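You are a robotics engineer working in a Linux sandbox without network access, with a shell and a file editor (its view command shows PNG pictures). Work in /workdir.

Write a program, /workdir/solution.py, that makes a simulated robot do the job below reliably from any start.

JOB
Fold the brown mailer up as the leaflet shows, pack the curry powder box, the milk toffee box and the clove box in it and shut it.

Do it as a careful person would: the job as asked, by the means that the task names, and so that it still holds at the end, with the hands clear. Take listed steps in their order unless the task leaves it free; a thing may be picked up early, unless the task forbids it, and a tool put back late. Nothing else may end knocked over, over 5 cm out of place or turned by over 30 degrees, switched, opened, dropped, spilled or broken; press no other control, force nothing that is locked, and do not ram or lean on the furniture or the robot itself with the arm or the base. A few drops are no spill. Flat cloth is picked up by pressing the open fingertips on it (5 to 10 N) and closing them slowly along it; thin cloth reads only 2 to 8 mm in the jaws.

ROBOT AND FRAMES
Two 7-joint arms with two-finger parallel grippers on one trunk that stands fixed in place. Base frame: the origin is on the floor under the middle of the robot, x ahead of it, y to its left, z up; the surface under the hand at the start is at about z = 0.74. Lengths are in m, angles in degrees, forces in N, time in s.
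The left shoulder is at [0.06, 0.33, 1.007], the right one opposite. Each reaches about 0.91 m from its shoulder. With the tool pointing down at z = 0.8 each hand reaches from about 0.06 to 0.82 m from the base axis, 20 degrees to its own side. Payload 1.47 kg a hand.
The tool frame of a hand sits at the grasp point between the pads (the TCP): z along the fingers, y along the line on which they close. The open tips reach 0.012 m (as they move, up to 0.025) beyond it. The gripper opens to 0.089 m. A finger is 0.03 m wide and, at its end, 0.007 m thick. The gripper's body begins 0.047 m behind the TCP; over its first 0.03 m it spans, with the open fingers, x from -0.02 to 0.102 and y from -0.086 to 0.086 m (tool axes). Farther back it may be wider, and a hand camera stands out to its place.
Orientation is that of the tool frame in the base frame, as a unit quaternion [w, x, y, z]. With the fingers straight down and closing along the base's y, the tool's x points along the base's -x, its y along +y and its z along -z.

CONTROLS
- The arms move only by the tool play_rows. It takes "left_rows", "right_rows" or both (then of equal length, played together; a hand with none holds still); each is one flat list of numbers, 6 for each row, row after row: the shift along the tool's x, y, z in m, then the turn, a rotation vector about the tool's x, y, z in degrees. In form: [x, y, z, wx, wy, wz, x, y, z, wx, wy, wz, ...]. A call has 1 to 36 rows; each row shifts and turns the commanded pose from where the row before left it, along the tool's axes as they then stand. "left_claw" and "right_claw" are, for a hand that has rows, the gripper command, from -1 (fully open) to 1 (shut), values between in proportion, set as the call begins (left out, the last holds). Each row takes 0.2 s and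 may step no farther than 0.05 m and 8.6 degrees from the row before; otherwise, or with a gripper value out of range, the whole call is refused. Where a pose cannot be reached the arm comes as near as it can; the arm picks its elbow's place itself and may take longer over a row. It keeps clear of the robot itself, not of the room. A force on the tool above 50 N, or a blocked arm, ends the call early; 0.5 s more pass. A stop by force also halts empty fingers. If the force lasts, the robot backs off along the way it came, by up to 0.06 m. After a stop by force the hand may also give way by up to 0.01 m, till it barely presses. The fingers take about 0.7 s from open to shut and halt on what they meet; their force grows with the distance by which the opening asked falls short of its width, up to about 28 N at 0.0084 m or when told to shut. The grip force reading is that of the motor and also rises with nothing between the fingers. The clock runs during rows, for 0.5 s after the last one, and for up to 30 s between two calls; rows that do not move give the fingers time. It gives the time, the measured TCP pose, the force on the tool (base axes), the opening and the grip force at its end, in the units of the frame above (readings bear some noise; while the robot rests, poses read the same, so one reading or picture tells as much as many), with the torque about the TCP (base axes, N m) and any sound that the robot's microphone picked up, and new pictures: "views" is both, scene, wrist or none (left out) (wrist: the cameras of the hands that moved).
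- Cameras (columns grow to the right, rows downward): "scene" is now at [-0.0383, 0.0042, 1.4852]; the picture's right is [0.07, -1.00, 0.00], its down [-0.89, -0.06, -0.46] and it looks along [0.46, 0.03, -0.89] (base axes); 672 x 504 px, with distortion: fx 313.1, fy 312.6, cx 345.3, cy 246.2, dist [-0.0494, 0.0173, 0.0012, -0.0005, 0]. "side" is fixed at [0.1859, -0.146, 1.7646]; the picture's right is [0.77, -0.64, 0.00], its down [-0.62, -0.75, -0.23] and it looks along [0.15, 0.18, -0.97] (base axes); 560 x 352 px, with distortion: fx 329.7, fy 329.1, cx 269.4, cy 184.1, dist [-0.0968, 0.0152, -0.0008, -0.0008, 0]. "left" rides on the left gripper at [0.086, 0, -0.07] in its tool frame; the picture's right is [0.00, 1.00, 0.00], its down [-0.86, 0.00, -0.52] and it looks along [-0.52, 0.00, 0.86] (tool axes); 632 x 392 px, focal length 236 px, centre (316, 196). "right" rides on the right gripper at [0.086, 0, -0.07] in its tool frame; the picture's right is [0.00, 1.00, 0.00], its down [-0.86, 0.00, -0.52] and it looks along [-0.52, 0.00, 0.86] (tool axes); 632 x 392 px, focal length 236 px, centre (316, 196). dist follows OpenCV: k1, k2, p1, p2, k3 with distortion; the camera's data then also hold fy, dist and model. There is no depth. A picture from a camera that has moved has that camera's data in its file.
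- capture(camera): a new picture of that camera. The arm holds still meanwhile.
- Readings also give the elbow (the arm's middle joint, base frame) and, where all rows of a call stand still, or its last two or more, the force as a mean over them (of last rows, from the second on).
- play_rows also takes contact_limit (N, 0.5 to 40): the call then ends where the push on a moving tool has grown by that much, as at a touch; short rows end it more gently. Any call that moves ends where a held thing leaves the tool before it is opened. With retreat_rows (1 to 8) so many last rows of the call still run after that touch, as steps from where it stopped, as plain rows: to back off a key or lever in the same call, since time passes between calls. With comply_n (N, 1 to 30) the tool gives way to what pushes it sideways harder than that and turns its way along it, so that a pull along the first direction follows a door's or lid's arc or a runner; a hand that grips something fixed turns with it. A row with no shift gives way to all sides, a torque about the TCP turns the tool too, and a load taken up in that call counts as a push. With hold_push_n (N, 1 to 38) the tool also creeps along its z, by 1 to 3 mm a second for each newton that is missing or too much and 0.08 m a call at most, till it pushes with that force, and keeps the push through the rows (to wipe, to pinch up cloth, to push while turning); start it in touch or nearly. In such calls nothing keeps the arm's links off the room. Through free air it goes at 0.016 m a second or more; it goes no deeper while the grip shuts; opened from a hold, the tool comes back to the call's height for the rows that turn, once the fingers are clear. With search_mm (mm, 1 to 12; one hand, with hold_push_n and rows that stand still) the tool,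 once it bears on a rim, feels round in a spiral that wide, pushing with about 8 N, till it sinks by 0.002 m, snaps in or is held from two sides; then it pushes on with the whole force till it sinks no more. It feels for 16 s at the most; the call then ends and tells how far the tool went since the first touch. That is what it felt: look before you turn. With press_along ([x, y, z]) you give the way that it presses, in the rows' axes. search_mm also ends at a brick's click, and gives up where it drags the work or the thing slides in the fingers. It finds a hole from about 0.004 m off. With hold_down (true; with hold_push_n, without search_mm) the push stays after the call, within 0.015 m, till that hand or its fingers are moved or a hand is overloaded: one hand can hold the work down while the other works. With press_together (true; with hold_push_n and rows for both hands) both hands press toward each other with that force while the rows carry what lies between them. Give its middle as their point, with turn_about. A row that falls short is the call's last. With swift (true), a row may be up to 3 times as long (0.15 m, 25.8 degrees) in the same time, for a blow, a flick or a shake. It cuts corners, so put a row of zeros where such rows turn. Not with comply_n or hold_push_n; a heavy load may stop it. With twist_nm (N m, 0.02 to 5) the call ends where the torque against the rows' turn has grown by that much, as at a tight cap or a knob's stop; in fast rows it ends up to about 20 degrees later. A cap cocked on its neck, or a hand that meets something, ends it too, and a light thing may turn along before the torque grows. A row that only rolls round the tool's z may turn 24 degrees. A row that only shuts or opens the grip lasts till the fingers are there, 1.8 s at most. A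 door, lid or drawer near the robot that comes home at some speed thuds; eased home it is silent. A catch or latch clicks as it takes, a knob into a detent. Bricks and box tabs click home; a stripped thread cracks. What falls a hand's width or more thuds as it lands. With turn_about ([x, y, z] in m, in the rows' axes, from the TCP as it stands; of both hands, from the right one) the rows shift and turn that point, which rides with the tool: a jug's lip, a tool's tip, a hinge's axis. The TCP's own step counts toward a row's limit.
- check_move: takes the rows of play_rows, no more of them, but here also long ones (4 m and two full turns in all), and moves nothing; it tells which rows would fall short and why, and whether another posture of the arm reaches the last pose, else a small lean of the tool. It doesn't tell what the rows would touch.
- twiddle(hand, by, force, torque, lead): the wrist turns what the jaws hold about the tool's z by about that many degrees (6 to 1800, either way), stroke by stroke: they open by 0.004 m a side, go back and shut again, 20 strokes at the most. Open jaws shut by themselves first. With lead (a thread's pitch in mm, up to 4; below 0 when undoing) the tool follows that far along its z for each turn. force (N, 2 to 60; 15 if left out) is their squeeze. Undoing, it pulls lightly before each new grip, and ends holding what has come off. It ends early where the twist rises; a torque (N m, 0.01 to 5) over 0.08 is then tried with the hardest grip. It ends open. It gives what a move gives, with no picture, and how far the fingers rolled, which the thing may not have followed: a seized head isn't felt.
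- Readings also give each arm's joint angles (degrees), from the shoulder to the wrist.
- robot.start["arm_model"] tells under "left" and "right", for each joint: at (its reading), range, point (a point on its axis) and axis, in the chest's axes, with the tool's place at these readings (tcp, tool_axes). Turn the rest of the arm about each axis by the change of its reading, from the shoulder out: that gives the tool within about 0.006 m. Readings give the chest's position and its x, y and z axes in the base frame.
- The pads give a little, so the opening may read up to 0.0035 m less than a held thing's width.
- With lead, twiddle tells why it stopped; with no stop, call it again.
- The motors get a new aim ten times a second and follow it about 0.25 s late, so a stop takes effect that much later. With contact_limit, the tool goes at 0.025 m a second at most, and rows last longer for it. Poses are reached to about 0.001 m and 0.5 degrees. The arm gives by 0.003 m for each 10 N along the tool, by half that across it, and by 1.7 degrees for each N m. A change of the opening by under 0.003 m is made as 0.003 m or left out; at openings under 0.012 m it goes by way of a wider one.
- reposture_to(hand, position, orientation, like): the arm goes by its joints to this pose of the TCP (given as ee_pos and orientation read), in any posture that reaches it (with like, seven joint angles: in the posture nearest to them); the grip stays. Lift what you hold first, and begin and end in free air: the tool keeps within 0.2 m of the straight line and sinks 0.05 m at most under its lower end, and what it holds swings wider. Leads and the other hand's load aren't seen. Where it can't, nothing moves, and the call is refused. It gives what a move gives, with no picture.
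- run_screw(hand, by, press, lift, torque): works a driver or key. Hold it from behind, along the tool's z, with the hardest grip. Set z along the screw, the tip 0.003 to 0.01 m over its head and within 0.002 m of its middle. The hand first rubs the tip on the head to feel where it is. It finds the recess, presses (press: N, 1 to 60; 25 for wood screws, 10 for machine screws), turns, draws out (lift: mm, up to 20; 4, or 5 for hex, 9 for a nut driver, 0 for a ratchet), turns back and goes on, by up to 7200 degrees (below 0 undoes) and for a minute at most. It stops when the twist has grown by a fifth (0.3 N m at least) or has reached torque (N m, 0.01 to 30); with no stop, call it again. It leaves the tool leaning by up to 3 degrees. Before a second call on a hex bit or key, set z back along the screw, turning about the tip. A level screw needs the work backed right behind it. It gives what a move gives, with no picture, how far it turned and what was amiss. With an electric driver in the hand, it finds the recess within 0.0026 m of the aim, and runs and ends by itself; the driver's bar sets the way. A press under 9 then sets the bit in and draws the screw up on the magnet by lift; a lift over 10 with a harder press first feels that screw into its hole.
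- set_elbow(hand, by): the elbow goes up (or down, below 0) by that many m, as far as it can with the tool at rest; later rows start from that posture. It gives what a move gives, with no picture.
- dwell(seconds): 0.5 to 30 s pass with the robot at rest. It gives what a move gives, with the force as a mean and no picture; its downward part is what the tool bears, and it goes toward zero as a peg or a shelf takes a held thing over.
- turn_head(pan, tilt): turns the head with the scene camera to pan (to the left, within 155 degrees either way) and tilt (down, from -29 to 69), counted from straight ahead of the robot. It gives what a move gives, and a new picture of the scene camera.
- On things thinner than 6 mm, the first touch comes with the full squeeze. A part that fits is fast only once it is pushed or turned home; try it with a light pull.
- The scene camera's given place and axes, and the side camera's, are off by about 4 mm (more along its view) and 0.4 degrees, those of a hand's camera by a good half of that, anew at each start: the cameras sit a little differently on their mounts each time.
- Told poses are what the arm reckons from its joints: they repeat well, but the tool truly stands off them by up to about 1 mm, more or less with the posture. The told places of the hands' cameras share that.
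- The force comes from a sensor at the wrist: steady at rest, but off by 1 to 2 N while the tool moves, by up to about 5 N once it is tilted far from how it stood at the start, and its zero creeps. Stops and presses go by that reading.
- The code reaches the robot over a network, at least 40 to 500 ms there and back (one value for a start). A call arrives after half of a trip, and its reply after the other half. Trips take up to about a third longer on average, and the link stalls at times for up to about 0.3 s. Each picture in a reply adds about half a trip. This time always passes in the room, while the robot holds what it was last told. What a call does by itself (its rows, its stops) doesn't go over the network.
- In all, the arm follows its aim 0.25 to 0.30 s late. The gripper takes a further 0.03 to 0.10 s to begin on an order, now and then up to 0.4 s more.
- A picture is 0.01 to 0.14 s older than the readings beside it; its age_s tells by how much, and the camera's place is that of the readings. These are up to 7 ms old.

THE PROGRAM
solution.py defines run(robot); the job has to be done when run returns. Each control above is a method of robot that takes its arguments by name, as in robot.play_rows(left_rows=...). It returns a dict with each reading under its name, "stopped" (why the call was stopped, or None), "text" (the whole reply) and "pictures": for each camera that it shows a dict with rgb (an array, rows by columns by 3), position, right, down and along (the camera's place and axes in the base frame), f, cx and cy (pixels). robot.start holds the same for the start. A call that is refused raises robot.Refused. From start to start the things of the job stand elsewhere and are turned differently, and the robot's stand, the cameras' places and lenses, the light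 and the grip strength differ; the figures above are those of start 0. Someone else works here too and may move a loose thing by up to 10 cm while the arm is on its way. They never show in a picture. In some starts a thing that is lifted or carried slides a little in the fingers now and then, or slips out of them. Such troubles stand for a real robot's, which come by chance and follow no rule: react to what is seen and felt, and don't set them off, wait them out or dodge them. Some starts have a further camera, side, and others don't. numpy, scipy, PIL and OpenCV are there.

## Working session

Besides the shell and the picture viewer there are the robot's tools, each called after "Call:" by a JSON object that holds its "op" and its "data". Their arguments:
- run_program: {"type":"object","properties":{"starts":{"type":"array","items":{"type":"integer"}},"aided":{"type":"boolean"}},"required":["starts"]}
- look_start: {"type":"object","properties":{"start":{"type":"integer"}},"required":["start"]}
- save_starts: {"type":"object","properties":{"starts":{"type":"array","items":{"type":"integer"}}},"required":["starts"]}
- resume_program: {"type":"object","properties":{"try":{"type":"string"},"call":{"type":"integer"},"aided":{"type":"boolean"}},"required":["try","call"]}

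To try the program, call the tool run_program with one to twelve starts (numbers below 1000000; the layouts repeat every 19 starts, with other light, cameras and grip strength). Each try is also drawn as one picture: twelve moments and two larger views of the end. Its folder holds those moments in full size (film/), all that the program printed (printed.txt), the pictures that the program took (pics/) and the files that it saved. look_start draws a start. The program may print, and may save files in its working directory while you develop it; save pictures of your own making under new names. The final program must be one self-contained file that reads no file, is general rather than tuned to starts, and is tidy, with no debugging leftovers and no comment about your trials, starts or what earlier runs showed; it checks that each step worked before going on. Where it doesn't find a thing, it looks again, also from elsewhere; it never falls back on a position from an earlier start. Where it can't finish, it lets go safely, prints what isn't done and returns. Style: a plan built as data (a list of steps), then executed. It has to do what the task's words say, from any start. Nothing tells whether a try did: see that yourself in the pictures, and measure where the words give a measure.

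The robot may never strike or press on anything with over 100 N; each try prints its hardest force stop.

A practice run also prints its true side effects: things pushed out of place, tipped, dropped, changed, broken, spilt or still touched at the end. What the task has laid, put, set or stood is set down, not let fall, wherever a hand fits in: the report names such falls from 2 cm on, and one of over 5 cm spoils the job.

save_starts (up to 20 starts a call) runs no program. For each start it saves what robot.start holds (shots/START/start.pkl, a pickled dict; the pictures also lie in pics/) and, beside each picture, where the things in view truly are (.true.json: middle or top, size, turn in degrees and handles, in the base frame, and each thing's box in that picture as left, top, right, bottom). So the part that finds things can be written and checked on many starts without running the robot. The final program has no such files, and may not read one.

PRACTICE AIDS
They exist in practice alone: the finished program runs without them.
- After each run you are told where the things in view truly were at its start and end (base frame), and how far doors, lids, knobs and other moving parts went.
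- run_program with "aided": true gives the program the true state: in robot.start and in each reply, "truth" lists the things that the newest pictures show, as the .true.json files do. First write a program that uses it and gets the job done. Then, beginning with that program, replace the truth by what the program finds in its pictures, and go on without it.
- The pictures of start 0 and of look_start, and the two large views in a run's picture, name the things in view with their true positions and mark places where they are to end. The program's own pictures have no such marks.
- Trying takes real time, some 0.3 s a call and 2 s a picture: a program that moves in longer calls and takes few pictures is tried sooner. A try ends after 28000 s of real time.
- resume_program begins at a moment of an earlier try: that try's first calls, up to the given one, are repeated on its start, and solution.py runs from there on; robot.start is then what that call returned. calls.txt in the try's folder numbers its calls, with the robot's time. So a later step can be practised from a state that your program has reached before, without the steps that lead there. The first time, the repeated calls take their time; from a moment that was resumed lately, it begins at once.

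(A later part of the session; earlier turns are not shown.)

Call:
{"op": "run_program", "data": {"starts": [1,2,3,4,7,8,9,12,13,14], "aided": true}}

```text
start 1: the program ran to its end; ended at 1089 s after 523 calls; force stops 0; side effects: none; picture: runs/053_start1/film.png
truly, at the start (base frame, m): brown mailer middle [0.395, 0.163, 0.741], turned -125.0 degrees; curry powder box middle [0.577, -0.196, 0.75], turned -175.0 degrees; brown mailer inside top [0.398, 0.161, 0.743], turned -125.0 degrees; milk toffee box middle [0.464, -0.135, 0.749], turned 69.0 degrees; clove box middle [0.366, -0.2, 0.749], turned 35.0 degrees; cup lid middle [0.567, -0.35, 0.746], turned 90.0 degrees; cup lid middle [0.485, -0.372, 0.746], turned 90.0 degrees; brown mailer right lid wing middle [0.477, -0.023, 0.741], turned to 0.0 degrees (shut 90.0, open 0.0); cup lid middle [0.481, -0.454, 0.746], turned 90.0 degrees; brown mailer back wall middle [0.467, 0.113, 0.741], turned to -0.0 degrees (shut 90.0, open 0.0); brown mailer left outer wall middle [0.467, 0.267, 0.741], turned to -0.0 degrees (shut 90.0, open 0.0); brown mailer left back ear middle [0.532, 0.211, 0.741], turned to 0.0 degrees (shut 90.0, open 0.0); brown mailer front wall middle [0.324, 0.212, 0.741], turned to 0.0 degrees (shut 90.0, open 0.0); brown mailer left wall top middle [0.486, 0.295, 0.741], turned to 0.0 degrees (shut 90.0, open 0.0); brown mailer left front ear middle [0.391, 0.308, 0.741], turned to -0.0 degrees (shut 90.0, open 0.0); brown mailer tuck flap middle [0.604, 0.019, 0.741], turned to -0.0 degrees (shut 90.0, open 0.0)
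truly, at the end (base frame, m): brown mailer middle [0.354, 0.143, 0.741], turned -90.0 degrees; curry powder box middle [0.359, 0.199, 0.753], turned 178.0 degrees; brown mailer inside top [0.358, 0.143, 0.743], turned -90.0 degrees; milk toffee box middle [0.354, 0.086, 0.752], turned -179.0 degrees; clove box middle [0.355, 0.143, 0.752], turned -180.0 degrees; brown mailer right lid wing middle [0.404, 0.036, 0.857], turned to -0.0 degrees (shut 90.0, open 0.0); brown mailer tuck flap middle [0.39, 0.143, 0.938], turned to 0.6 degrees (shut 90.0, open 0.0); brown mailer right wall top middle [0.355, 0.05, 0.803], turned to 83.6 degrees (shut 90.0, open 0.0); brown mailer left lid wing middle [0.403, 0.25, 0.857], turned to 0.1 degrees (shut 90.0, open 0.0); brown mailer lid middle [0.403, 0.143, 0.857], turned to 9.7 degrees (shut 90.0, open 0.0); brown mailer right outer wall middle [0.355, 0.047, 0.772], turned to 89.6 degrees (shut 90.0, open 0.0); brown mailer right inner wall middle [0.355, 0.054, 0.773], turned to 95.7 degrees (shut 90.0, open 0.0); brown mailer right front ear middle [0.323, 0.05, 0.771], turned to 89.5 degrees (shut 90.0, open 0.0); brown mailer right back ear middle [0.387, 0.051, 0.771], turned to 89.5 degrees (shut 90.0, open 0.0); brown mailer left wall top middle [0.354, 0.236, 0.803], turned to 85.2 degrees (shut 90.0, open 0.0); brown mailer front wall middle [0.297, 0.143, 0.772], turned to 89.2 degrees (shut 90.0, open 0.0)
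truly, parts that move: brown mailer right lid wing turns from 90 (shut) to 0 (open) degrees: 0 at the start, 0 to 0.1 on the way, -0 at the end; brown mailer back wall turns from 90 (shut) to 0 (open) degrees: -0 at the start, -0.1 to 145.9 on the way, 89.2 at the end; brown mailer left outer wall turns from 90 (shut) to 0 (open) degrees: -0 at the start, -0 to 90.4 on the way, 89.6 at the end; brown mailer left back ear turns from 90 (shut) to 0 (open) degrees: 0 at the start, -21.9 to 133.1 on the way, 89.5 at the end; brown mailer front wall turns from 90 (shut) to 0 (open) degrees: 0 at the start, 0 to 142.4 on the way, 89.2 at the end; brown mailer left wall top turns from 90 (shut) to 0 (open) degrees: 0 at the start, -0.1 to 99.3 on the way, 85.2 at the end; brown mailer left front ear turns from 90 (shut) to 0 (open) degrees: -0 at the start, -16.7 to 137.1 on the way, 89.5 at the end; brown mailer tuck flap turns from 90 (shut) to 0 (open) degrees: -0 at the start, -0 to 4.5 on the way, 0.6 at the end

start 2: the program ran to its end; ended at 523 s after 197 calls; force stops 0; side effects: none; picture: runs/053_start2/film.png
truly, at the start (base frame, m): brown mailer middle [0.31, 0.188, 0.741], turned -72.0 degrees; curry powder box middle [0.281, -0.125, 0.75], turned -23.0 degrees; brown mailer inside top [0.314, 0.189, 0.743], turned -72.0 degrees; milk toffee box middle [0.381, -0.119, 0.749], turned -111.0 degrees; clove box middle [0.472, -0.105, 0.749], turned 95.0 degrees; cup lid middle [0.567, -0.3, 0.746], turned 90.0 degrees; brown mailer tuck flap middle [0.551, 0.268, 0.741], turned to -0.0 degrees (shut 90.0, open 0.0); cup lid middle [0.485, -0.322, 0.746], turned 90.0 degrees; brown mailer lid middle [0.473, 0.243, 0.741],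 turned to -0.0 degrees (shut 90.0, open 0.0); cup lid middle [0.481, -0.404, 0.746], turned 90.0 degrees; brown mailer left lid wing middle [0.44, 0.344, 0.741], turned to 0.0 degrees (shut 90.0, open 0.0); box cover middle [0.65, -0.452, 0.767], turned 90.0 degrees; brown mailer right lid wing middle [0.508, 0.141, 0.741], turned to 0.0 degrees (shut 90.0, open 0.0); brown mailer back wall middle [0.392, 0.216, 0.741], turned to -0.0 degrees (shut 90.0, open 0.0); press spindle middle [0.495, 0.505, 0.789], turned 0.0 degrees; cup lid middle [0.485, -0.485, 0.746], turned 90.0 degrees
truly, at the end (base frame, m): brown mailer middle [0.317, 0.243, 0.742], turned -100.0 degrees; curry powder box middle [0.281, -0.125, 0.75], turned -23.0 degrees; brown mailer inside top [0.321, 0.243, 0.743], turned -100.0 degrees; milk toffee box middle [0.381, -0.119, 0.749], turned -111.0 degrees; clove box middle [0.472, -0.105, 0.749], turned 95.0 degrees; brown mailer right front ear middle [0.236, 0.139, 0.77], turned to -0.9 degrees (shut 90.0, open 0.0); brown mailer left front ear middle [0.279, 0.37, 0.77], turned to -1.0 degrees (shut 90.0, open 0.0); brown mailer left wall top middle [0.346, 0.401, 0.742], turned to 0.3 degrees (shut 90.0, open 0.0); brown mailer left outer wall middle [0.34, 0.368, 0.742], turned to 0.1 degrees (shut 90.0, open 0.0); brown mailer right wall top middle [0.288, 0.086, 0.742], turned to -0.7 degrees (shut 90.0, open 0.0); brown mailer right outer wall middle [0.294, 0.119, 0.742], turned to 0.0 degrees (shut 90.0, open 0.0); brown mailer left inner wall middle [0.352, 0.434, 0.742], turned to 0.3 degrees (shut 90.0, open 0.0); brown mailer right inner wall middle [0.282, 0.053, 0.742], turned to 0.6 degrees (shut 90.0, open 0.0); brown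 mailer left back ear middle [0.422, 0.343, 0.742], turned to 0.1 degrees (shut 90.0, open 0.0); brown mailer front wall middle [0.258, 0.254, 0.772], turned to 83.1 degrees (shut 90.0, open 0.0); brown mailer right back ear middle [0.38, 0.112, 0.742], turned to 0.6 degrees (shut 90.0, open 0.0)
truly, parts that move: brown mailer tuck flap turns from 90 (shut) to 0 (open) degrees: -0 at the start, -0 to 2.4 on the way, 0.7 at the end; brown mailer lid turns from 90 (shut) to 0 (open) degrees: -0 at the start, -0.3 to 8.8 on the way, 0.2 at the end; brown mailer left lid wing turns from 90 (shut) to 0 (open) degrees: 0 at the start, -0.1 to 0 on the way, -0 at the end; brown mailer right lid wing turns from 90 (shut) to 0 (open) degrees: 0 at the start, 0 to 0.2 on the way, 0.1 at the end; brown mailer back wall turns from 90 (shut) to 0 (open) degrees: -0 at the start, -0.2 to 10.1 on the way, -0 at the end; brown mailer left inner wall turns from 90 (shut) to 0 (open) degrees: 0 at the start, 0 to 0.3 on the way, 0.3 at the end; brown mailer right inner wall turns from 90 (shut) to 0 (open) degrees: 0 at the start, 0 to 1.3 on the way, 0.6 at the end; brown mailer left wall top turns from 90 (shut) to 0 (open) degrees: 0 at the start, 0 to 0.3 on the way, 0.3 at the end

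start 3: the program ran to its end; ended at 567 s after 198 calls; force stops 0; side effects: none; picture: runs/053_start3/film.png
truly, at the start (base frame, m): brown mailer middle [0.341, 0.214, 0.741], turned -70.0 degrees; curry powder box middle [0.281, -0.033, 0.75], turned -108.0 degrees; brown mailer inside top [0.345, 0.215, 0.743], turned -70.0 degrees; milk toffee box middle [0.473, -0.087, 0.749], turned 85.0 degrees; clove box middle [0.355, -0.175, 0.749], turned 33.0 degrees; brown mailer right inner wall middle [0.407, 0.032, 0.741], turned to 0.0 degrees (shut 90.0, open 0.0); brown mailer back wall middle [0.423, 0.243, 0.741], turned to -0.0 degrees (shut 90.0, open 0.0); brown mailer right wall top middle [0.396, 0.063, 0.741], turned to 0.0 degrees (shut 90.0, open 0.0); brown mailer right back ear middle [0.462, 0.132, 0.741], turned to 0.0 degrees (shut 90.0, open 0.0); cup lid middle [0.485, -0.322, 0.746], turned 90.0 degrees; brown mailer lid middle [0.504, 0.272, 0.741], turned to -0.0 degrees (shut 90.0, open 0.0); brown mailer right outer wall middle [0.384, 0.095, 0.741], turned to -0.0 degrees (shut 90.0, open 0.0); cup lid middle [0.567, -0.3, 0.746], turned 90.0 degrees; brown mailer right lid wing middle [0.54, 0.172, 0.741], turned to 0.0 degrees (shut 90.0, open 0.0); brown mailer left back ear middle [0.382, 0.353, 0.741], turned to 0.0 degrees (shut 90.0, open 0.0); brown mailer front wall middle [0.26, 0.185, 0.741], turned to 0.0 degrees (shut 90.0, open 0.0)
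truly, at the end (base frame, m): brown mailer middle [0.285, 0.261, 0.749], turned -99.0 degrees; curry powder box middle [0.281, -0.033, 0.75], turned -108.0 degrees; brown mailer inside top [0.289, 0.26, 0.75], turned -99.0 degrees; milk toffee box middle [0.473, -0.087, 0.749], turned 85.0 degrees; clove box middle [0.355, -0.175, 0.749], turned 33.0 degrees; brown mailer right front ear middle [0.21, 0.154, 0.786], turned to -4.4 degrees (shut 90.0, open 0.0); brown mailer left front ear middle [0.245, 0.386, 0.786], turned to -4.4 degrees (shut 90.0, open 0.0); brown mailer left wall top middle [0.309, 0.42, 0.749], turned to -0.0 degrees (shut 90.0, open 0.0); brown mailer left outer wall middle [0.304, 0.386, 0.749], turned to 0.5 degrees (shut 90.0, open 0.0); brown mailer right wall top middle [0.261, 0.103, 0.749], turned to -0.7 degrees (shut 90.0, open 0.0); brown mailer right outer wall middle [0.266, 0.136, 0.749], turned to 0.0 degrees (shut 90.0, open 0.0); brown mailer left inner wall middle [0.314, 0.453, 0.75], turned to -0.0 degrees (shut 90.0, open 0.0); brown mailer right inner wall middle [0.256, 0.07, 0.749], turned to 0.7 degrees (shut 90.0, open 0.0); brown mailer front wall middle [0.23, 0.269, 0.787], turned to 83.4 degrees (shut 90.0, open 0.0); wing nut middle [0.295, 0.525, 0.752], turned -110.0 degrees; brown mailer left back ear middle [0.386, 0.364, 0.742], turned to 0.0 degrees (shut 90.0, open 0.0)
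truly, parts that move: brown mailer right inner wall turns from 90 (shut) to 0 (open) degrees: 0 at the start, 0 to 1.5 on the way, 0.7 at the end; brown mailer back wall turns from 90 (shut) to 0 (open) degrees: -0 at the start, -0.1 to 27.7 on the way, 7.2 at the end; brown mailer right wall top turns from 90 (shut) to 0 (open) degrees: 0 at the start, -1 to 0.2 on the way, -0.7 at the end; brown mailer right back ear turns from 90 (shut) to 0 (open) degrees: 0 at the start, 0 to 0.1 on the way, 0.1 at the end; brown mailer lid turns from 90 (shut) to 0 (open) degrees: -0 at the start, -1.3 to 15.9 on the way, 15.9 at the end; brown mailer right outer wall turns from 90 (shut) to 0 (open) degrees: -0 at the start, -2 to 0.5 on the way, 0 at the end; brown mailer right lid wing turns from 90 (shut) to 0 (open) degrees: 0 at the start, 0 to 0 on the way, -0 at the end; brown mailer left back ear turns from 90 (shut) to 0 (open) degrees: 0 at the start, 0 to 0.1 on the way, 0 at the end

start 4: the program ran to its end; ended at 1328 s after 561 calls; force stops 0; side effects: none; picture: runs/053_start4/film.png
truly, at the start (base frame, m): brown mailer middle [0.438, 0.212, 0.741], turned -113.0 degrees; curry powder box middle [0.377, -0.115, 0.75], turned -113.0 degrees; brown mailer inside top [0.442, 0.21, 0.743], turned -113.0 degrees; milk toffee box middle [0.469, -0.125, 0.749], turned -71.0 degrees; clove box middle [0.556, -0.093, 0.749], turned 137.0 degrees; brown mailer front wall middle [0.358, 0.245, 0.741], turned to 0.0 degrees (shut 90.0, open 0.0); brown mailer back wall middle [0.518, 0.178, 0.741], turned to -0.0 degrees (shut 90.0, open 0.0); brown mailer right front ear middle [0.314, 0.136, 0.741], turned to -0.0 degrees (shut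 90.0, open 0.0); brown mailer left front ear middle [0.404, 0.353, 0.741], turned to -0.0 degrees (shut 90.0, open 0.0); brown mailer right outer wall middle [0.389, 0.095, 0.741], turned to -0.0 degrees (shut 90.0, open 0.0); brown mailer left outer wall middle [0.487, 0.329, 0.741], turned to -0.0 degrees (shut 90.0, open 0.0); brown mailer right wall top middle [0.376, 0.064, 0.741], turned to 0.0 degrees (shut 90.0, open 0.0); brown mailer left wall top middle [0.5, 0.36, 0.741], turned to 0.0 degrees (shut 90.0, open 0.0); brown mailer right back ear middle [0.472, 0.07, 0.741], turned to 0.0 degrees (shut 90.0, open 0.0); brown mailer left back ear middle [0.562, 0.287, 0.741], turned to 0.0 degrees (shut 90.0, open 0.0); brown mailer right inner wall middle [0.363, 0.033, 0.741], turned to 0.0 degrees (shut 90.0, open 0.0)
truly, at the end (base frame, m): brown mailer middle [0.394, 0.214, 0.741], turned -89.0 degrees; curry powder box middle [0.397, 0.268, 0.753], turned 1.0 degrees; brown mailer inside top [0.398, 0.214, 0.743], turned -89.0 degrees; milk toffee box middle [0.396, 0.162, 0.752], turned 1.0 degrees; clove box middle [0.556, -0.093, 0.749], turned 137.0 degrees; brown mailer right lid wing middle [0.445, 0.108, 0.858], turned to -0.2 degrees (shut 90.0, open 0.0); brown mailer tuck flap middle [0.432, 0.215, 0.938], turned to 0.7 degrees (shut 90.0, open 0.0); brown mailer right wall top middle [0.395, 0.121, 0.803], turned to 83.0 degrees (shut 90.0, open 0.0); brown mailer left lid wing middle [0.442, 0.322, 0.858], turned to 0.0 degrees (shut 90.0, open 0.0); brown mailer lid middle [0.444, 0.215, 0.857], turned to 8.6 degrees (shut 90.0, open 0.0); brown mailer right outer wall middle [0.395, 0.118, 0.772], turned to 89.6 degrees (shut 90.0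, open 0.0); brown mailer right inner wall middle [0.395, 0.125, 0.773], turned to 96.3 degrees (shut 90.0, open 0.0); brown mailer right front ear middle [0.363, 0.121, 0.771], turned to 89.5 degrees (shut 90.0, open 0.0); brown mailer right back ear middle [0.427, 0.122, 0.771], turned to 89.5 degrees (shut 90.0, open 0.0); brown mailer left wall top middle [0.393, 0.307, 0.803], turned to 89.0 degrees (shut 90.0, open 0.0); brown mailer front wall middle [0.337, 0.213, 0.772], turned to 89.3 degrees (shut 90.0, open 0.0)
truly, parts that move: brown mailer front wall turns from 90 (shut) to 0 (open) degrees: 0 at the start, 0 to 142.1 on the way, 89.3 at the end; brown mailer back wall turns from 90 (shut) to 0 (open) degrees: -0 at the start, -0.1 to 146.5 on the way, 89.2 at the end; brown mailer right front ear turns from 90 (shut) to 0 (open) degrees: -0 at the start, -15 to 139.5 on the way, 89.5 at the end; brown mailer left front ear turns from 90 (shut) to 0 (open) degrees: -0 at the start, -15 to 140.3 on the way, 89.5 at the end; brown mailer right outer wall turns from 90 (shut) to 0 (open) degrees: -0 at the start, -2 to 90.4 on the way, 89.6 at the end; brown mailer left outer wall turns from 90 (shut) to 0 (open) degrees: -0 at the start, -0 to 90.4 on the way, 89.5 at the end; brown mailer right wall top turns from 90 (shut) to 0 (open) degrees: 0 at the start, -1.2 to 98.8 on the way, 83 at the end; brown mailer left wall top turns from 90 (shut) to 0 (open) degrees: 0 at the start, 0 to 99.3 on the way, 89 at the end

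start 7: the program ran to its end; ended at 683 s after 315 calls; force stops 0; side effects: none; picture: runs/053_start7/film.png
truly, at the start (base frame, m): brown mailer middle [0.323, 0.092, 0.741], turned -88.0 degrees; curry powder box middle [0.294, -0.196, 0.75], turned -86.0 degrees; brown mailer inside top [0.327, 0.092, 0.743], turned -88.0 degrees; milk toffee box middle [0.381, -0.247, 0.749], turned 159.0 degrees; clove box middle [0.592, -0.241, 0.749], turned 134.0 degrees; brown mailer back wall middle [0.41, 0.095, 0.741], turned to -0.0 degrees (shut 90.0, open 0.0); brown mailer lid middle [0.495, 0.098, 0.741], turned to -0.0 degrees (shut 90.0, open 0.0); brown mailer left lid wing middle [0.492, 0.205, 0.741], turned to 0.0 degrees (shut 90.0, open 0.0); brown mailer left back ear middle [0.404, 0.212, 0.741], turned to 0.0 degrees (shut 90.0, open 0.0); brown mailer tuck flap middle [0.577, 0.101, 0.741], turned to -0.0 degrees (shut 90.0, open 0.0); brown mailer right lid wing middle [0.5, -0.009, 0.741], turned to 0.0 degrees (shut 90.0, open 0.0); brown mailer right back ear middle [0.413, -0.023, 0.741], turned to 0.0 degrees (shut 90.0, open 0.0); brown mailer left outer wall middle [0.318, 0.218, 0.741], turned to -0.0 degrees (shut 90.0, open 0.0); brown mailer right outer wall middle [0.328, -0.035, 0.741], turned to -0.0 degrees (shut 90.0, open 0.0); brown mailer left wall top middle [0.317, 0.252, 0.741], turned to 0.0 degrees (shut 90.0, open 0.0); brown mailer front wall middle [0.236, 0.088, 0.741], turned to -0.0 degrees (shut 90.0, open 0.0)
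truly, at the end (base frame, m): brown mailer middle [0.344, 0.134, 0.741], turned -85.0 degrees; curry powder box middle [0.294, -0.196, 0.75], turned -86.0 degrees; brown mailer inside top [0.347, 0.134, 0.743], turned -85.0 degrees; milk toffee box middle [0.381, -0.247, 0.749], turned 159.0 degrees; clove box middle [0.592, -0.241, 0.749], turned 134.0 degrees; brown mailer left wall top middle [0.331, 0.294, 0.742], turned to -0.1 degrees (shut 90.0, open 0.0); brown mailer left outer wall middle [0.333, 0.26, 0.742], turned to 0.0 degrees (shut 90.0, open 0.0); brown mailer left back ear middle [0.374, 0.237, 0.774], turned to 72.1 degrees (shut 90.0, open 0.0); brown mailer left inner wall middle [0.328, 0.327, 0.741], turned to 0.1 degrees (shut 90.0, open 0.0); brown mailer left front ear middle [0.271, 0.246, 0.77], turned to -7.4 degrees (shut 90.0, open 0.0); brown mailer left lid wing middle [0.412, 0.247, 0.856], turned to 0.1 degrees (shut 90.0, open 0.0); wing nut middle [0.345, 0.425, 0.752], turned -110.0 degrees; wing nut middle [0.425, 0.415, 0.752], turned -70.0 degrees; brown mailer back wall middle [0.405, 0.139, 0.772], turned to 79.7 degrees (shut 90.0, open 0.0); brown mailer front wall middle [0.284, 0.129, 0.771], turned to 83.0 degrees (shut 90.0, open 0.0); brown mailer lid middle [0.42, 0.14, 0.856], turned to 0.0 degrees (shut 90.0, open 0.0)
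truly, parts that move: brown mailer back wall turns from 90 (shut) to 0 (open) degrees: -0 at the start, -0.1 to 146.6 on the way, 79.7 at the end; brown mailer lid turns from 90 (shut) to 0 (open) degrees: -0 at the start, -0.8 to 13.4 on the way, 0 at the end; brown mailer left lid wing turns from 90 (shut) to 0 (open) degrees: 0 at the start, 0 to 0.1 on the way, 0.1 at the end; brown mailer left back ear turns from 90 (shut) to 0 (open) degrees: 0 at the start, -23.6 to 132.8 on the way, 72.1 at the end; brown mailer tuck flap turns from 90 (shut) to 0 (open) degrees: -0 at the start, -0 to 4.1 on the way, 1.1 at the end; brown mailer right lid wing turns from 90 (shut) to 0 (open) degrees: 0 at the start, -0.8 to 0 on the way, -0.7 at the end; brown mailer right back ear turns from 90 (shut) to 0 (open) degrees: 0 at the start, -23.6 to 134.8 on the way, 78.4 at the end; brown mailer left outer wall turns from 90 (shut) to 0 (open) degrees: -0 at the start, -0.1 to 0.8 on the way, 0 at the end

start 8: the program ran to its end; ended at 530 s after 189 calls; force stops 0; side effects: none; picture: runs/053_start8/film.png
truly, at the start (base frame, m): brown mailer middle [0.331, 0.185, 0.741], turned -84.0 degrees; curry powder box middle [0.589, -0.056, 0.75], turned -118.0 degrees; brown mailer inside top [0.335, 0.186, 0.743], turned -84.0 degrees; milk toffee box middle [0.369, -0.068, 0.749], turned -158.0 degrees; clove box middle [0.468, -0.082, 0.749], turned 108.0 degrees; brown mailer back wall middle [0.418, 0.194, 0.741], turned to -0.0 degrees (shut 90.0, open 0.0); brown mailer lid middle [0.503, 0.202, 0.741], turned to -0.0 degrees (shut 90.0, open 0.0); brown mailer left back ear middle [0.405, 0.311, 0.741], turned to 0.0 degrees (shut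 90.0, open 0.0); brown mailer left lid wing middle [0.493, 0.309, 0.741], turned to 0.0 degrees (shut 90.0, open 0.0); brown mailer left outer wall middle [0.319, 0.311, 0.741], turned to -0.0 degrees (shut 90.0, open 0.0); brown mailer tuck flap middle [0.584, 0.21, 0.741], turned to -0.0 degrees (shut 90.0, open 0.0); brown mailer left wall top middle [0.316, 0.345, 0.741], turned to 0.0 degrees (shut 90.0, open 0.0); brown mailer right back ear middle [0.428, 0.077, 0.741], turned to 0.0 degrees (shut 90.0, open 0.0); brown mailer right lid wing middle [0.514, 0.096, 0.741], turned to 0.0 degrees (shut 90.0, open 0.0); brown mailer left inner wall middle [0.312, 0.378, 0.741], turned to 0.0 degrees (shut 90.0, open 0.0); brown mailer front wall middle [0.245, 0.177, 0.741], turned to -0.0 degrees (shut 90.0, open 0.0)
truly, at the end (base frame, m): brown mailer middle [0.329, 0.223, 0.745], turned -93.0 degrees; curry powder box middle [0.589, -0.056, 0.75], turned -118.0 degrees; brown mailer inside top [0.333, 0.222, 0.746], turned -93.0 degrees; milk toffee box middle [0.369, -0.069, 0.749], turned -159.0 degrees; clove box middle [0.468, -0.082, 0.749], turned 108.0 degrees; brown mailer right front ear middle [0.262, 0.109, 0.777], turned to -8.3 degrees (shut 90.0, open 0.0); brown mailer left front ear middle [0.273, 0.343, 0.776], turned to -8.3 degrees (shut 90.0, open 0.0); brown mailer left wall top middle [0.336, 0.383, 0.745], turned to -0.0 degrees (shut 90.0, open 0.0); brown mailer left outer wall middle [0.335, 0.349, 0.745], turned to 0.3 degrees (shut 90.0, open 0.0); brown mailer right wall top middle [0.321, 0.062, 0.745], turned to -0.7 degrees (shut 90.0, open 0.0); brown mailer right outer wall middle [0.323, 0.096, 0.745], turned to 0.1 degrees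 (shut 90.0, open 0.0); brown mailer left inner wall middle [0.338, 0.416, 0.745], turned to -0.0 degrees (shut 90.0, open 0.0); brown mailer right inner wall middle [0.32, 0.029, 0.745], turned to 0.6 degrees (shut 90.0, open 0.0); brown mailer front wall middle [0.271, 0.225, 0.778], turned to 84.3 degrees (shut 90.0, open 0.0); brown mailer left back ear middle [0.42, 0.336, 0.742], turned to 0.1 degrees (shut 90.0, open 0.0); brown mailer right back ear middle [0.409, 0.101, 0.742], turned to 0.0 degrees (shut 90.0, open 0.0)
truly, parts that move: brown mailer back wall turns from 90 (shut) to 0 (open) degrees: -0 at the start, -0 to 19.9 on the way, 3.6 at the end; brown mailer lid turns from 90 (shut) to 0 (open) degrees: -0 at the start, -1 to 12.8 on the way, -1 at the end; brown mailer left back ear turns from 90 (shut) to 0 (open) degrees: 0 at the start, 0 to 0.2 on the way, 0.1 at the end; brown mailer left lid wing turns from 90 (shut) to 0 (open) degrees: 0 at the start, 0 to 0.1 on the way, 0 at the end; brown mailer left outer wall turns from 90 (shut) to 0 (open) degrees: -0 at the start, -0 to 0.8 on the way, 0.3 at the end; brown mailer tuck flap turns from 90 (shut) to 0 (open) degrees: -0 at the start, -0 to 3.9 on the way, 0.5 at the end; brown mailer left wall top turns from 90 (shut) to 0 (open) degrees: 0 at the start, 0 to 0 on the way, -0 at the end; brown mailer right back ear turns from 90 (shut) to 0 (open) degrees: 0 at the start, 0 to 0 on the way, 0 at the end

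start 9: the program ran to its end; ended at 526 s after 189 calls; force stops 0; side effects: none; picture: runs/053_start9/film.png
truly, at the start (base frame, m): brown mailer middle [0.337, 0.163, 0.741], turned -98.0 degrees; curry powder box middle [0.524, -0.062, 0.75], turned 18.0 degrees; brown mailer inside top [0.341, 0.162, 0.743], turned -98.0 degrees; milk toffee box middle [0.406, -0.136, 0.749], turned 9.0 degrees; clove box middle [0.547, -0.166, 0.749], turned -154.0 degrees; brown mailer back wall middle [0.423, 0.151, 0.741], turned to -0.0 degrees (shut 90.0, open 0.0); brown mailer left back ear middle [0.438, 0.267, 0.741], turned to 0.0 degrees (shut 90.0, open 0.0); brown mailer lid middle [0.508, 0.139, 0.741], turned to -0.0 degrees (shut 90.0, open 0.0); brown mailer left lid wing middle [0.523, 0.245, 0.741], turned to 0.0 degrees (shut 90.0, open 0.0); brown mailer left outer wall middle [0.354, 0.288, 0.741], turned to -0.0 degrees (shut 90.0, open 0.0); brown mailer right inner wall middle [0.311, -0.029, 0.741], turned to 0.0 degrees (shut 90.0, open 0.0); brown mailer right back ear middle [0.406, 0.035, 0.741], turned to 0.0 degrees (shut 90.0, open 0.0); brown mailer right lid wing middle [0.494, 0.033, 0.741], turned to 0.0 degrees (shut 90.0, open 0.0); cup lid middle [0.485, -0.322, 0.746], turned 90.0 degrees; brown mailer right wall top middle [0.315, 0.004, 0.741], turned to 0.0 degrees (shut 90.0, open 0.0); brown mailer left wall top middle [0.358, 0.321, 0.741], turned to 0.0 degrees (shut 90.0, open 0.0)
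truly, at the end (base frame, m): brown mailer middle [0.287, 0.184, 0.747], turned -98.0 degrees; curry powder box middle [0.524, -0.062, 0.75], turned 18.0 degrees; brown mailer inside top [0.291, 0.183, 0.748], turned -98.0 degrees; milk toffee box middle [0.406, -0.136, 0.749], turned 9.0 degrees; clove box middle [0.547, -0.166, 0.749], turned -154.0 degrees; brown mailer right front ear middle [0.214, 0.076, 0.781], turned to -0.8 degrees (shut 90.0, open 0.0); brown mailer left front ear middle [0.246, 0.308, 0.781], turned to -0.8 degrees (shut 90.0, open 0.0); brown mailer left wall top middle [0.309, 0.343, 0.747], turned to -0.0 degrees (shut 90.0, open 0.0); brown mailer left outer wall middle [0.304, 0.309, 0.747], turned to 0.3 degrees (shut 90.0, open 0.0); brown mailer right wall top middle [0.265, 0.025, 0.747], turned to -0.8 degrees (shut 90.0, open 0.0); brown mailer right outer wall middle [0.27, 0.059, 0.747], turned to 0.1 degrees (shut 90.0, open 0.0); brown mailer left inner wall middle [0.313, 0.376, 0.747], turned to -0.0 degrees (shut 90.0, open 0.0); brown mailer right inner wall middle [0.261, -0.008, 0.747], turned to 0.7 degrees (shut 90.0, open 0.0); brown mailer front wall middle [0.23, 0.192, 0.782], turned to 83.1 degrees (shut 90.0, open 0.0); brown mailer left back ear middle [0.388, 0.289, 0.742], turned to 0.0 degrees (shut 90.0, open 0.0); brown mailer right back ear middle [0.356, 0.056, 0.742], turned to 0.0 degrees (shut 90.0, open 0.0)
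truly, parts that move: brown mailer back wall turns from 90 (shut) to 0 (open) degrees: -0 at the start, -0.1 to 26.2 on the way, 5.9 at the end; brown mailer left back ear turns from 90 (shut) to 0 (open) degrees: 0 at the start, 0 to 0.1 on the way, 0 at the end; brown mailer lid turns from 90 (shut) to 0 (open) degrees: -0 at the start, -1.5 to 13.3 on the way, -1.4 at the end; brown mailer left lid wing turns from 90 (shut) to 0 (open) degrees: 0 at the start, 0 to 0.1 on the way, 0 at the end; brown mailer left outer wall turns from 90 (shut) to 0 (open) degrees: -0 at the start, -0.2 to 0.8 on the way, 0.3 at the end; brown mailer right inner wall turns from 90 (shut) to 0 (open) degrees: 0 at the start, 0 to 1.4 on the way, 0.7 at the end; brown mailer right back ear turns from 90 (shut) to 0 (open) degrees: 0 at the start, 0 to 0 on the way, 0 at the end; brown mailer right lid wing turns from 90 (shut) to 0 (open) degrees: 0 at the start, 0 to 0 on the way, -0 at the end

start 12: the program ran to its end; ended at 552 s after 206 calls; force stops 0; side effects: none; picture: runs/053_start12/film.png
truly, at the start (base frame, m): brown mailer middle [0.327, 0.093, 0.741], turned -85.0 degrees; curry powder box middle [0.603, -0.201, 0.75], turned 54.0 degrees; brown mailer inside top [0.331, 0.093, 0.743], turned -85.0 degrees; milk toffee box middle [0.497, -0.158, 0.749], turned 41.0 degrees; clove box middle [0.366, -0.199, 0.749], turned 42.0 degrees; brown mailer back wall middle [0.414, 0.101, 0.741], turned to -0.0 degrees (shut 90.0, open 0.0); brown mailer lid middle [0.499, 0.109, 0.741], turned to -0.0 degrees (shut 90.0, open 0.0); brown mailer left lid wing middle [0.49, 0.215, 0.741], turned to 0.0 degrees (shut 90.0, open 0.0); brown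 mailer left back ear middle [0.402, 0.218, 0.741], turned to 0.0 degrees (shut 90.0, open 0.0); brown mailer tuck flap middle [0.58, 0.117, 0.741], turned to -0.0 degrees (shut 90.0, open 0.0); brown mailer right lid wing middle [0.51, 0.002, 0.741], turned to 0.0 degrees (shut 90.0, open 0.0); brown mailer right back ear middle [0.424, -0.016, 0.741], turned to 0.0 degrees (shut 90.0, open 0.0); brown mailer left outer wall middle [0.315, 0.219, 0.741], turned to -0.0 degrees (shut 90.0, open 0.0); cup lid middle [0.535, -0.372, 0.746], turned 90.0 degrees; brown mailer left wall top middle [0.312, 0.252, 0.741], turned to 0.0 degrees (shut 90.0, open 0.0); brown mailer right outer wall middle [0.339, -0.033, 0.741], turned to -0.0 degrees (shut 90.0, open 0.0)
truly, at the end (base frame, m): brown mailer middle [0.427, 0.259, 0.746], turned -64.0 degrees; curry powder box middle [0.603, -0.201, 0.75], turned 54.0 degrees; brown mailer inside top [0.431, 0.26, 0.747], turned -64.0 degrees; milk toffee box middle [0.497, -0.158, 0.749], turned 41.0 degrees; clove box middle [0.366, -0.199, 0.749], turned 42.0 degrees; brown mailer right front ear middle [0.424, 0.127, 0.779], turned to -8.6 degrees (shut 90.0, open 0.0); brown mailer left front ear middle [0.321, 0.337, 0.779], turned to -8.6 degrees (shut 90.0, open 0.0); brown mailer right wall top middle [0.498, 0.115, 0.746], turned to -0.9 degrees (shut 90.0, open 0.0); brown mailer left wall top middle [0.357, 0.403, 0.746], turned to -0.2 degrees (shut 90.0, open 0.0); brown mailer left outer wall middle [0.372, 0.372, 0.746], turned to 0.1 degrees (shut 90.0, open 0.0); brown mailer right outer wall middle [0.483, 0.145, 0.746], turned to -0.0 degrees (shut 90.0, open 0.0); brown mailer right inner wall middle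 [0.512, 0.085, 0.746], turned to 0.8 degrees (shut 90.0, open 0.0); brown mailer left inner wall middle [0.342, 0.433, 0.746], turned to -0.1 degrees (shut 90.0, open 0.0); wing nut middle [0.341, 0.478, 0.752], turned -116.0 degrees; wing nut middle [0.425, 0.465, 0.752], turned -70.0 degrees; brown mailer front wall middle [0.376, 0.234, 0.78], turned to 84.6 degrees (shut 90.0, open 0.0)
truly, parts that move: brown mailer back wall turns from 90 (shut) to 0 (open) degrees: -0 at the start, -0.1 to 26.9 on the way, 5.8 at the end; brown mailer lid turns from 90 (shut) to 0 (open) degrees: -0 at the start, -1 to 17.3 on the way, 17.3 at the end; brown mailer left lid wing turns from 90 (shut) to 0 (open) degrees: 0 at the start, -1.1 to 0.8 on the way, 0.8 at the end; brown mailer left back ear turns from 90 (shut) to 0 (open) degrees: 0 at the start, 0 to 0.1 on the way, 0 at the end; brown mailer tuck flap turns from 90 (shut) to 0 (open) degrees: -0 at the start, -0 to 4 on the way, 0.7 at the end; brown mailer right lid wing turns from 90 (shut) to 0 (open) degrees: 0 at the start, 0 to 0.2 on the way, 0.1 at the end; brown mailer right back ear turns from 90 (shut) to 0 (open) degrees: 0 at the start, 0 to 0.2 on the way, 0.1 at the end; brown mailer left outer wall turns from 90 (shut) to 0 (open) degrees: -0 at the start, -0 to 0.8 on the way, 0.1 at the end

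start 13: the program ran to its end; ended at 1070 s after 459 calls; force stops 1, the hardest at 50 N; side effects: none; picture: runs/053_start13/film.png
truly, at the start (base frame, m): brown mailer middle [0.424, 0.164, 0.741], turned -80.0 degrees; curry powder box middle [0.578, -0.007, 0.75], turned 5.0 degrees; brown mailer inside top [0.428, 0.165, 0.743], turned -80.0 degrees; milk toffee box middle [0.361, -0.134, 0.749], turned 53.0 degrees; clove box middle [0.615, -0.179, 0.749], turned 134.0 degrees; brown mailer left outer wall middle [0.402, 0.288, 0.741], turned to -0.0 degrees (shut 90.0, open 0.0); brown mailer left front ear middle [0.319, 0.264, 0.741], turned to -0.0 degrees (shut 90.0, open 0.0); brown mailer front wall middle [0.339, 0.148, 0.741], turned to 0.0 degrees (shut 90.0, open 0.0); brown mailer left wall top middle [0.395, 0.322, 0.741], turned to 0.0 degrees (shut 90.0, open 0.0); brown mailer left back ear middle [0.487, 0.295, 0.741], turned to 0.0 degrees (shut 90.0, open 0.0); brown mailer back wall middle [0.51, 0.18, 0.741], turned to -0.0 degrees (shut 90.0, open 0.0); brown mailer left inner wall middle [0.389, 0.354, 0.741], turned to 0.0 degrees (shut 90.0, open 0.0); brown mailer right inner wall middle [0.459, -0.027, 0.741], turned to 0.0 degrees (shut 90.0, open 0.0); brown mailer right wall top middle [0.453, 0.006, 0.741], turned to 0.0 degrees (shut 90.0, open 0.0); brown mailer right outer wall middle [0.447, 0.04, 0.741], turned to -0.0 degrees (shut 90.0, open 0.0); brown mailer left lid wing middle [0.575, 0.3, 0.741], turned to 0.0 degrees (shut 90.0, open 0.0)
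truly, at the end (base frame, m): brown mailer middle [0.396, 0.201, 0.741], turned -89.0 degrees; curry powder box middle [0.578, -0.007, 0.75], turned 5.0 degrees; brown mailer inside top [0.4, 0.201, 0.743], turned -89.0 degrees; milk toffee box middle [0.361, -0.134, 0.749], turned 53.0 degrees; clove box middle [0.615, -0.179, 0.749], turned 134.0 degrees; brown mailer tuck flap middle [0.437, 0.201, 0.938], turned to 0.8 degrees (shut 90.0, open 0.0); brown mailer right lid wing middle [0.449, 0.094, 0.858], turned to -0.3 degrees (shut 90.0, open 0.0); brown mailer left lid wing middle [0.447, 0.308, 0.858], turned to 0.0 degrees (shut 90.0, open 0.0); brown mailer right inner wall middle [0.397, 0.062, 0.823], turned to 1.3 degrees (shut 90.0, open 0.0); brown mailer lid middle [0.448, 0.201, 0.857], turned to 9.4 degrees (shut 90.0, open 0.0); brown mailer left wall top middle [0.395, 0.293, 0.802], turned to 90.6 degrees (shut 90.0, open 0.0); brown mailer right wall top middle [0.397, 0.063, 0.79], turned to 40.4 degrees (shut 90.0, open 0.0); brown mailer right front ear middle [0.365, 0.106, 0.771], turned to 85.1 degrees (shut 90.0, open 0.0); brown mailer left outer wall middle [0.395, 0.297, 0.772], turned to 89.5 degrees (shut 90.0, open 0.0); brown mailer left front ear middle [0.363, 0.293, 0.771], turned to 89.5 degrees (shut 90.0, open 0.0); brown mailer left inner wall middle [0.395, 0.29, 0.772], turned to 88.7 degrees (shut 90.0, open 0.0)
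truly, parts that move: brown mailer left outer wall turns from 90 (shut) to 0 (open) degrees: -0 at the start, -0 to 90.4 on the way, 89.5 at the end; brown mailer left front ear turns from 90 (shut) to 0 (open) degrees: -0 at the start, -14.8 to 135.9 on the way, 89.5 at the end; brown mailer front wall turns from 90 (shut) to 0 (open) degrees: 0 at the start, 0 to 142 on the way, 88.7 at the end; brown mailer left wall top turns from 90 (shut) to 0 (open) degrees: 0 at the start, -0.1 to 99 on the way, 90.6 at the end; brown mailer left back ear turns from 90 (shut) to 0 (open) degrees: 0 at the start, -23.9 to 132.4 on the way, 89.5 at the end; brown mailer back wall turns from 90 (shut) to 0 (open) degrees: -0 at the start, -0.1 to 146.7 on the way, 87.9 at the end; brown mailer left inner wall turns from 90 (shut) to 0 (open) degrees: 0 at the start, 0 to 99 on the way, 88.7 at the end; brown mailer right inner wall turns from 90 (shut) to 0 (open) degrees: 0 at the start, 0 to 9.5 on the way, 1.3 at the end

start 14: the program ran to its end; ended at 370 s after 202 calls; force stops 2, the hardest at 50 N; side effects: none; picture: runs/053_start14/film.png
truly, at the start (base frame, m): brown mailer middle [0.416, 0.275, 0.741], turned -85.0 degrees; curry powder box middle [0.339, -0.041, 0.75], turned 134.0 degrees; brown mailer inside top [0.42, 0.275, 0.743], turned -85.0 degrees; milk toffee box middle [0.583, 0.002, 0.749], turned 22.0 degrees; clove box middle [0.463, -0.034, 0.749], turned -103.0 degrees; brown mailer left outer wall middle [0.406, 0.401, 0.741], turned to -0.0 degrees (shut 90.0, open 0.0); brown mailer back wall middle [0.503, 0.282, 0.741], turned to -0.0 degrees (shut 90.0, open 0.0); brown mailer left back ear middle [0.492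, 0.399, 0.741], turned to 0.0 degrees (shut 90.0, open 0.0); brown mailer front wall middle [0.329, 0.268, 0.741], turned to 0.0 degrees (shut 90.0, open 0.0); brown mailer left wall top middle [0.403, 0.435, 0.741], turned to 0.0 degrees (shut 90.0, open 0.0); brown mailer left front ear middle [0.321, 0.385, 0.741], turned to -0.0 degrees (shut 90.0, open 0.0); brown mailer left inner wall middle [0.401, 0.468, 0.741], turned to 0.0 degrees (shut 90.0, open 0.0); brown mailer right inner wall middle [0.431, 0.082, 0.741], turned to 0.0 degrees (shut 90.0, open 0.0); brown mailer lid middle [0.588, 0.289, 0.741], turned to -0.0 degrees (shut 90.0, open 0.0); brown mailer left lid wing middle [0.58, 0.395, 0.741], turned to 0.0 degrees (shut 90.0, open 0.0); brown mailer right outer wall middle [0.426, 0.149, 0.741], turned to -0.0 degrees (shut 90.0, open 0.0)
truly, at the end (base frame, m): brown mailer middle [0.344, 0.242, 0.742], turned -91.0 degrees; curry powder box middle [0.339, -0.041, 0.75], turned 134.0 degrees; brown mailer inside top [0.348, 0.242, 0.743], turned -91.0 degrees; milk toffee box middle [0.583, 0.002, 0.749], turned 22.0 degrees; clove box middle [0.463, -0.034, 0.749], turned -103.0 degrees; brown mailer right front ear middle [0.282, 0.126, 0.77], turned to -1.1 degrees (shut 90.0, open 0.0); brown mailer right wall top middle [0.342, 0.082, 0.742], turned to -0.3 degrees (shut 90.0, open 0.0); brown mailer right outer wall middle [0.343, 0.116, 0.742], turned to 0.0 degrees (shut 90.0, open 0.0); brown mailer right inner wall middle [0.342, 0.049, 0.741], turned to 0.2 degrees (shut 90.0, open 0.0); brown mailer front wall middle [0.284, 0.243, 0.772], turned to 83.0 degrees (shut 90.0, open 0.0); brown mailer right back ear middle [0.429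, 0.124, 0.742], turned to 0.1 degrees (shut 90.0, open 0.0); brown mailer left front ear middle [0.285, 0.361, 0.77], turned to -1.1 degrees (shut 90.0, open 0.0); brown mailer back wall middle [0.431, 0.242, 0.742], turned to -0.0 degrees (shut 90.0, open 0.0); brown mailer left outer wall middle [0.345, 0.369, 0.742], turned to 0.0 degrees (shut 90.0, open 0.0); brown mailer left wall top middle [0.346, 0.403, 0.742], turned to -0.0 degrees (shut 90.0, open 0.0); brown mailer right lid wing middle [0.516, 0.134, 0.742], turned to 0.1 degrees (shut 90.0, open 0.0)
truly, parts that move: brown mailer left outer wall turns from 90 (shut) to 0 (open) degrees: -0 at the start, -0 to 0.8 on the way, 0 at the end; brown mailer back wall turns from 90 (shut) to 0 (open) degrees: -0 at the start, -0.1 to 4.3 on the way, -0 at the end; brown mailer left back ear turns from 90 (shut) to 0 (open) degrees: 0 at the start, 0 to 0.4 on the way, 0.4 at the end; brown mailer front wall turns from 90 (shut) to 0 (open) degrees: 0 at the start, 0 to 141.9 on the way, 83 at the end; brown mailer left wall top turns from 90 (shut) to 0 (open) degrees: 0 at the start, 0 to 0 on the way, -0 at the end; brown mailer left front ear turns from 90 (shut) to 0 (open) degrees: -0 at the start, -14.5 to -0 on the way, -1.1 at the end; brown mailer left inner wall turns from 90 (shut) to 0 (open) degrees: 0 at the start, 0 to 0 on the way, -0 at the end; brown mailer right inner wall turns from 90 (shut) to 0 (open) degrees: 0 at the start, 0 to 0.9 on the way, 0.2 at the end
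```

```bash
cd /workdir; for s in 1 4 7 13 14 2; do R=runs/053_start$s; echo "### $s"; grep -h "^!!\|STOP\|^== [A-Z]" $R/log.txt | cut -c1-190 | head -7; done
```

```text
### 1
!! pack the clove box: the clove box is not to be seen @ 465 pack:1316 pick_up:1286 seek_box:840
!! pack the clove box: the clove box is not to be seen @ 506 pack:1316 pick_up:1286 seek_box:840
== GAVE UP F=89 lTop=85 Lid=10 rBE=90 rFE=90 rI=96 rO=90 rTop=84
### 4
!! fold the right ears in: the right hand did not get where it was sent @ 209 fold_ears:1107 fold_ear:1089 go:447 play:572
!! pack the milk toffee box: the milk toffee box is not to be seen @ 503 pack:1316 pick_up:1286 seek_box:840
!! pack the milk toffee box: the milk toffee box is not to be seen @ 544 pack:1316 pick_up:1286 seek_box:840
== GAVE UP F=89 lTop=89 Lid=9 rBE=90 rFE=90 rI=96 rO=90 rTop=83
### 7
!! fold the left ears in: the left hand did not get where it was sent @ 205 fold_ears:1107 fold_ear:1093 go:447 play:572
!! checking after: fold the left ears in: the left hand did not get where it was sent @ 221 ears_in:1487 go:447 play:572
!! fold the left ears in: the mailer does not look as it should @ 249 fold_ears:1104 confirm:804 spied:1666 locate:780
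!! checking after: fold the left ears in: the mailer does not look as it should @ 273 ears_in:1486 look:800
!! fold the left ears in: the mailer does not look as it should @ 292 fold_ears:1104 confirm:804 spied:1666 locate:780
!! checking after: fold the left ears in: the left hand did not get where it was sent @ 310 ears_in:1487 go:447 play:572
== GAVE UP B=80 F=83 lBE=72 lFE=-7
### 13
!! fold and lock the right wall: the right hand did not get where it was sent @ 365 fold_right_wall:1236 lock_side_wall:1175 go:447 play:572
!! checking after: fold and lock the right wall: the mailer does not look as it should @ 384 side_wall_locked:1501 look:800
!! fold and lock the right wall: the mailer does not look as it should @ 398 fold_right_wall:1233 confirm:804 spied:1666 locate:780
399 let_go (19) r[-19. -145. 199.7] F[-0.2 -0.4 -0.2] g0.0 STOP stopped in row 3 (left hand): the force on the tool passed its limit at 50 N (the readings 
!! letting go: stopped in row 3 (left hand): the force on the tool passed its limit at 50 N (the readings are from after the stop); the commanded pose is now the measured on @ 399 let_go:746
!! checking after: fold and lock the right wall: the mailer does not look as it should @ 418 side_wall_locked:1501 look:800
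!! fold and lock the right wall: the mailer does not look as it should @ 437 fold_right_wall:1233 confirm:804 spied:1666 locate:780
### 14
41 pry (26) r[-131.5 -40.7 0.3] F[-2.1 -0.4 0.1] STOP stopped in row 4 (left hand): the force on the tool passed its limit at 50 N (the readings 
!! raise the front wall: stopped in row 4 (left hand): the force on the tool passed its limit at 50 N (the readings are from after the stop); the commanded pose is now the m @ 41 raise_front
71 pry (25) r[-132.2 -40.6 -0.4] F[-2.7 -0.4 0.5] STOP stopped in row 4 (left hand): the force on the tool passed its limit at 50 N (the readings 
!! raise the front wall: stopped in row 4 (left hand): the force on the tool passed its limit at 50 N (the readings are from after the stop); the commanded pose is now the m @ 71 raise_front
!! raise the back wall: the left hand did not get where it was sent @ 138 raise_back_wall:1043 go:447 play:572
!! raise the back wall: the left hand did not get where it was sent @ 166 raise_back_wall:1043 go:447 play:572
!! raise the back wall: the left hand did not get where it was sent @ 190 raise_back_wall:1043 go:447 play:572
### 2
== GAVE UP F=83
```

```bash
cd /workdir && for s in 9 ; do R=runs/053_start$s; echo "### $s"; awk '/^== 2/{f=1} f' $R/log.txt | cut -c1-150 | head -52; done
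```

```text
### 9
== 2 raise the back wall n 57 t 132
58 perch r[-20. -150.2 199.3] F[-0.2 -0.7 -0.1] g0.0  
   >> 59 r [340.3 157.9  -5.2] err [-0.7 -2.4  0.5] sup 0.98 [0.2 0.3 0.1] F=83 lFE=-1 rFE=-1
   PLACE [340.3 157.9  -5.2] -> [300.3 173.9 -12. ] crowding [0.] [12.2] depth [106.7]
60 grip_front_wall r[-59.3 -39.6 79.9] F[-0.5 -0.5 0.8] g33.8  
61 grip_front_wall r[-58.9 -39.5 26.3] F[0.1 -0.7 -0.2]  
62 grasp r[-59.1 -39.4 26.4] F[0.1 -0.5 -0.1] g2.7  
63 make_room r[-104.6 -19.4 27.5] F[-0. -0.6 -0.1]  
64 make_room r[-59.1 -39. 27.4] F[0.1 -0.6 0. ] g31.9  
65 make_room r[-58.9 -39.5 136.8] F[-0. -0.8 -0.2]  
66 perch r[-20.4 -150.3 199.5] F[0.2 -0.8 -0.3] g0.0  
67 perch r[-20.1 -150.1 199.6] F[-0. -0.9 -0.1]  
   >> 68 r [298.5 174.7 -11.9] err [-0.5 -2.4  0.1] sup 0.96 [0.2 0.3 0.1] F=84 lFE=-1 rFE=-1
   >> 69 r [298.6 174.7 -11.9] err [-0.5 -2.3  0.1] sup 0.97 [0.2 0.3 0.1] F=84 lFE=-1 rFE=-1
70 raise_back_wall r[-9.8 -161.2 199.7] F[0.1 -0.6 -0.5] g60.0  
71 raise_back_wall r[-10.2 -162.7 135.8] F[-0.1 -0.6 0.3] g60.4  
72 pin r[-10.6 -163.1 45. ] F[-0.1 -0.8 -0.4]  
73 pin r[-11.1 -163.4 18.5] F[-0.3 -1.1 -0.7]  
74 pin r[-11. -162.8 8.7] F[-0.2 -1.5 0.9] TOUCH 
75 pin r[-10.7 -162.5 7.5] F[-1.6 -7.4 26.3]  
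76 perch l[-19.9 150. 199.7] F[0.2 0.4 0.4] g0.0 (30)  
   >> 77 l [298.9 178.2 -12.2] err [-0.1  1.2 -0.1] sup 0.86 [0.2 0.3 0.1] F=83 lFE=-1 rFE=-1
78 raise_back_wall l[313.5 -35.4 201.4] F[-0.2 0.6 0.6] g39.9 (30)  
79 pry l[305.9 -37.5 33.2] F[0.2 0.5 0.4] g39.9 (30)  
80 pry l[306.4 -38. 7.4] F[0.1 0.5 0.7] (30)  
81 pry l[305. -36.4 -0.8] F[0.1 0.7 0.8] (30) TOUCH 
82 pry l[304.3 -35.7 -0.5] F[0.1 0.7 0.7] (30)  
83 pry l[297.5 -36. 0.4] F[0.4 0.5 0.4] (30) TOUCH 
84 pry l[296.9 -35. -0. ] F[2.4 0.1 0.4] (30)  
85 pry l[295.9 -34.4 5.2] F[3.3 0.1 0.8] (30)  
86 pry l[294.7 -35. 4.5] F[2.8 1.4 0.8] (30)  
87 pry l[291.9 -34.1 4.9] F[2.1 -0.7 1.4] (29)  
88 pry l[290.8 -34. 0.9] F[3.4 1.3 0.3] (29)  
89 lift_edge l[290.3 -34.5 2.1] F[3. 1.4 0. ] (30)  
90 lift_edge l[286.1 -35.8 32.9] F[2.1 1.2 -0.3] (29)  
91 lift_edge l[281. -34.8 61.9] F[3. 0.3 0.2] (29)  
92 lift_edge l[273.3 -34.3 87.3] F[0.6 0.4 0.2] (29)  
93 lift_edge l[249. -34.9 113. ] F[0.5 0.7 0.3] (28)  
94 lift_edge l[222.7 -35.2 134.7] F[0.6 0.7 0.2] (28)  
95 raise_back_wall l[89.7 -35.6 208.6] F[0.4 0.6 0.4] (28)  
96 raise_back_wall l[-14.9 -35.7 187.9] F[0.7 0.5 0.2] (29)  
97 raise_back_wall l[-31.4 -35.9 177.4] F[-0.2 0.5 0.4] g0.0 (31)  
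98 raise_back_wall l[45.3 -34.5 47.5] F[0.2 0.6 0.1] (31)  
99 raise_back_wall l[32.5 -34.2 37.2] F[0. 0.6 0.1] (31)  
100 raise_back_wall l[2.7 -34.6 2.5] F[2.8 3.6 7.9] (31)  
101 raise_back_wall l[127.1 -34.7 48.4] F[0.3 0.7 0.3] ERR[-3 1 -7 0 1 0] J[47 8 -17 134 6 43 13] (31)  
102 perch l[-20.2 147.8 266.4] F[0.9 0.2 0.2] g0.0 (31)  
103 perch l[-21.2 150.5 197.8] F[0.1 0.7 0.2] (30)  
104 raise_back_wall r[-9.3 -166. 42.4] F[-0. -0.3 0.2] HELD 
105 raise_back_wall r[-8.9 -162.5 136.2] F[-0.2 -0. 0. ]  
106 perch r[-20. -150.9 199.4] F[0.1 -0.6 -0.3] g0.0  
107 perch r[-19.9 -150.2 200.1] F[0.2 -0.8 -0.1]  
```

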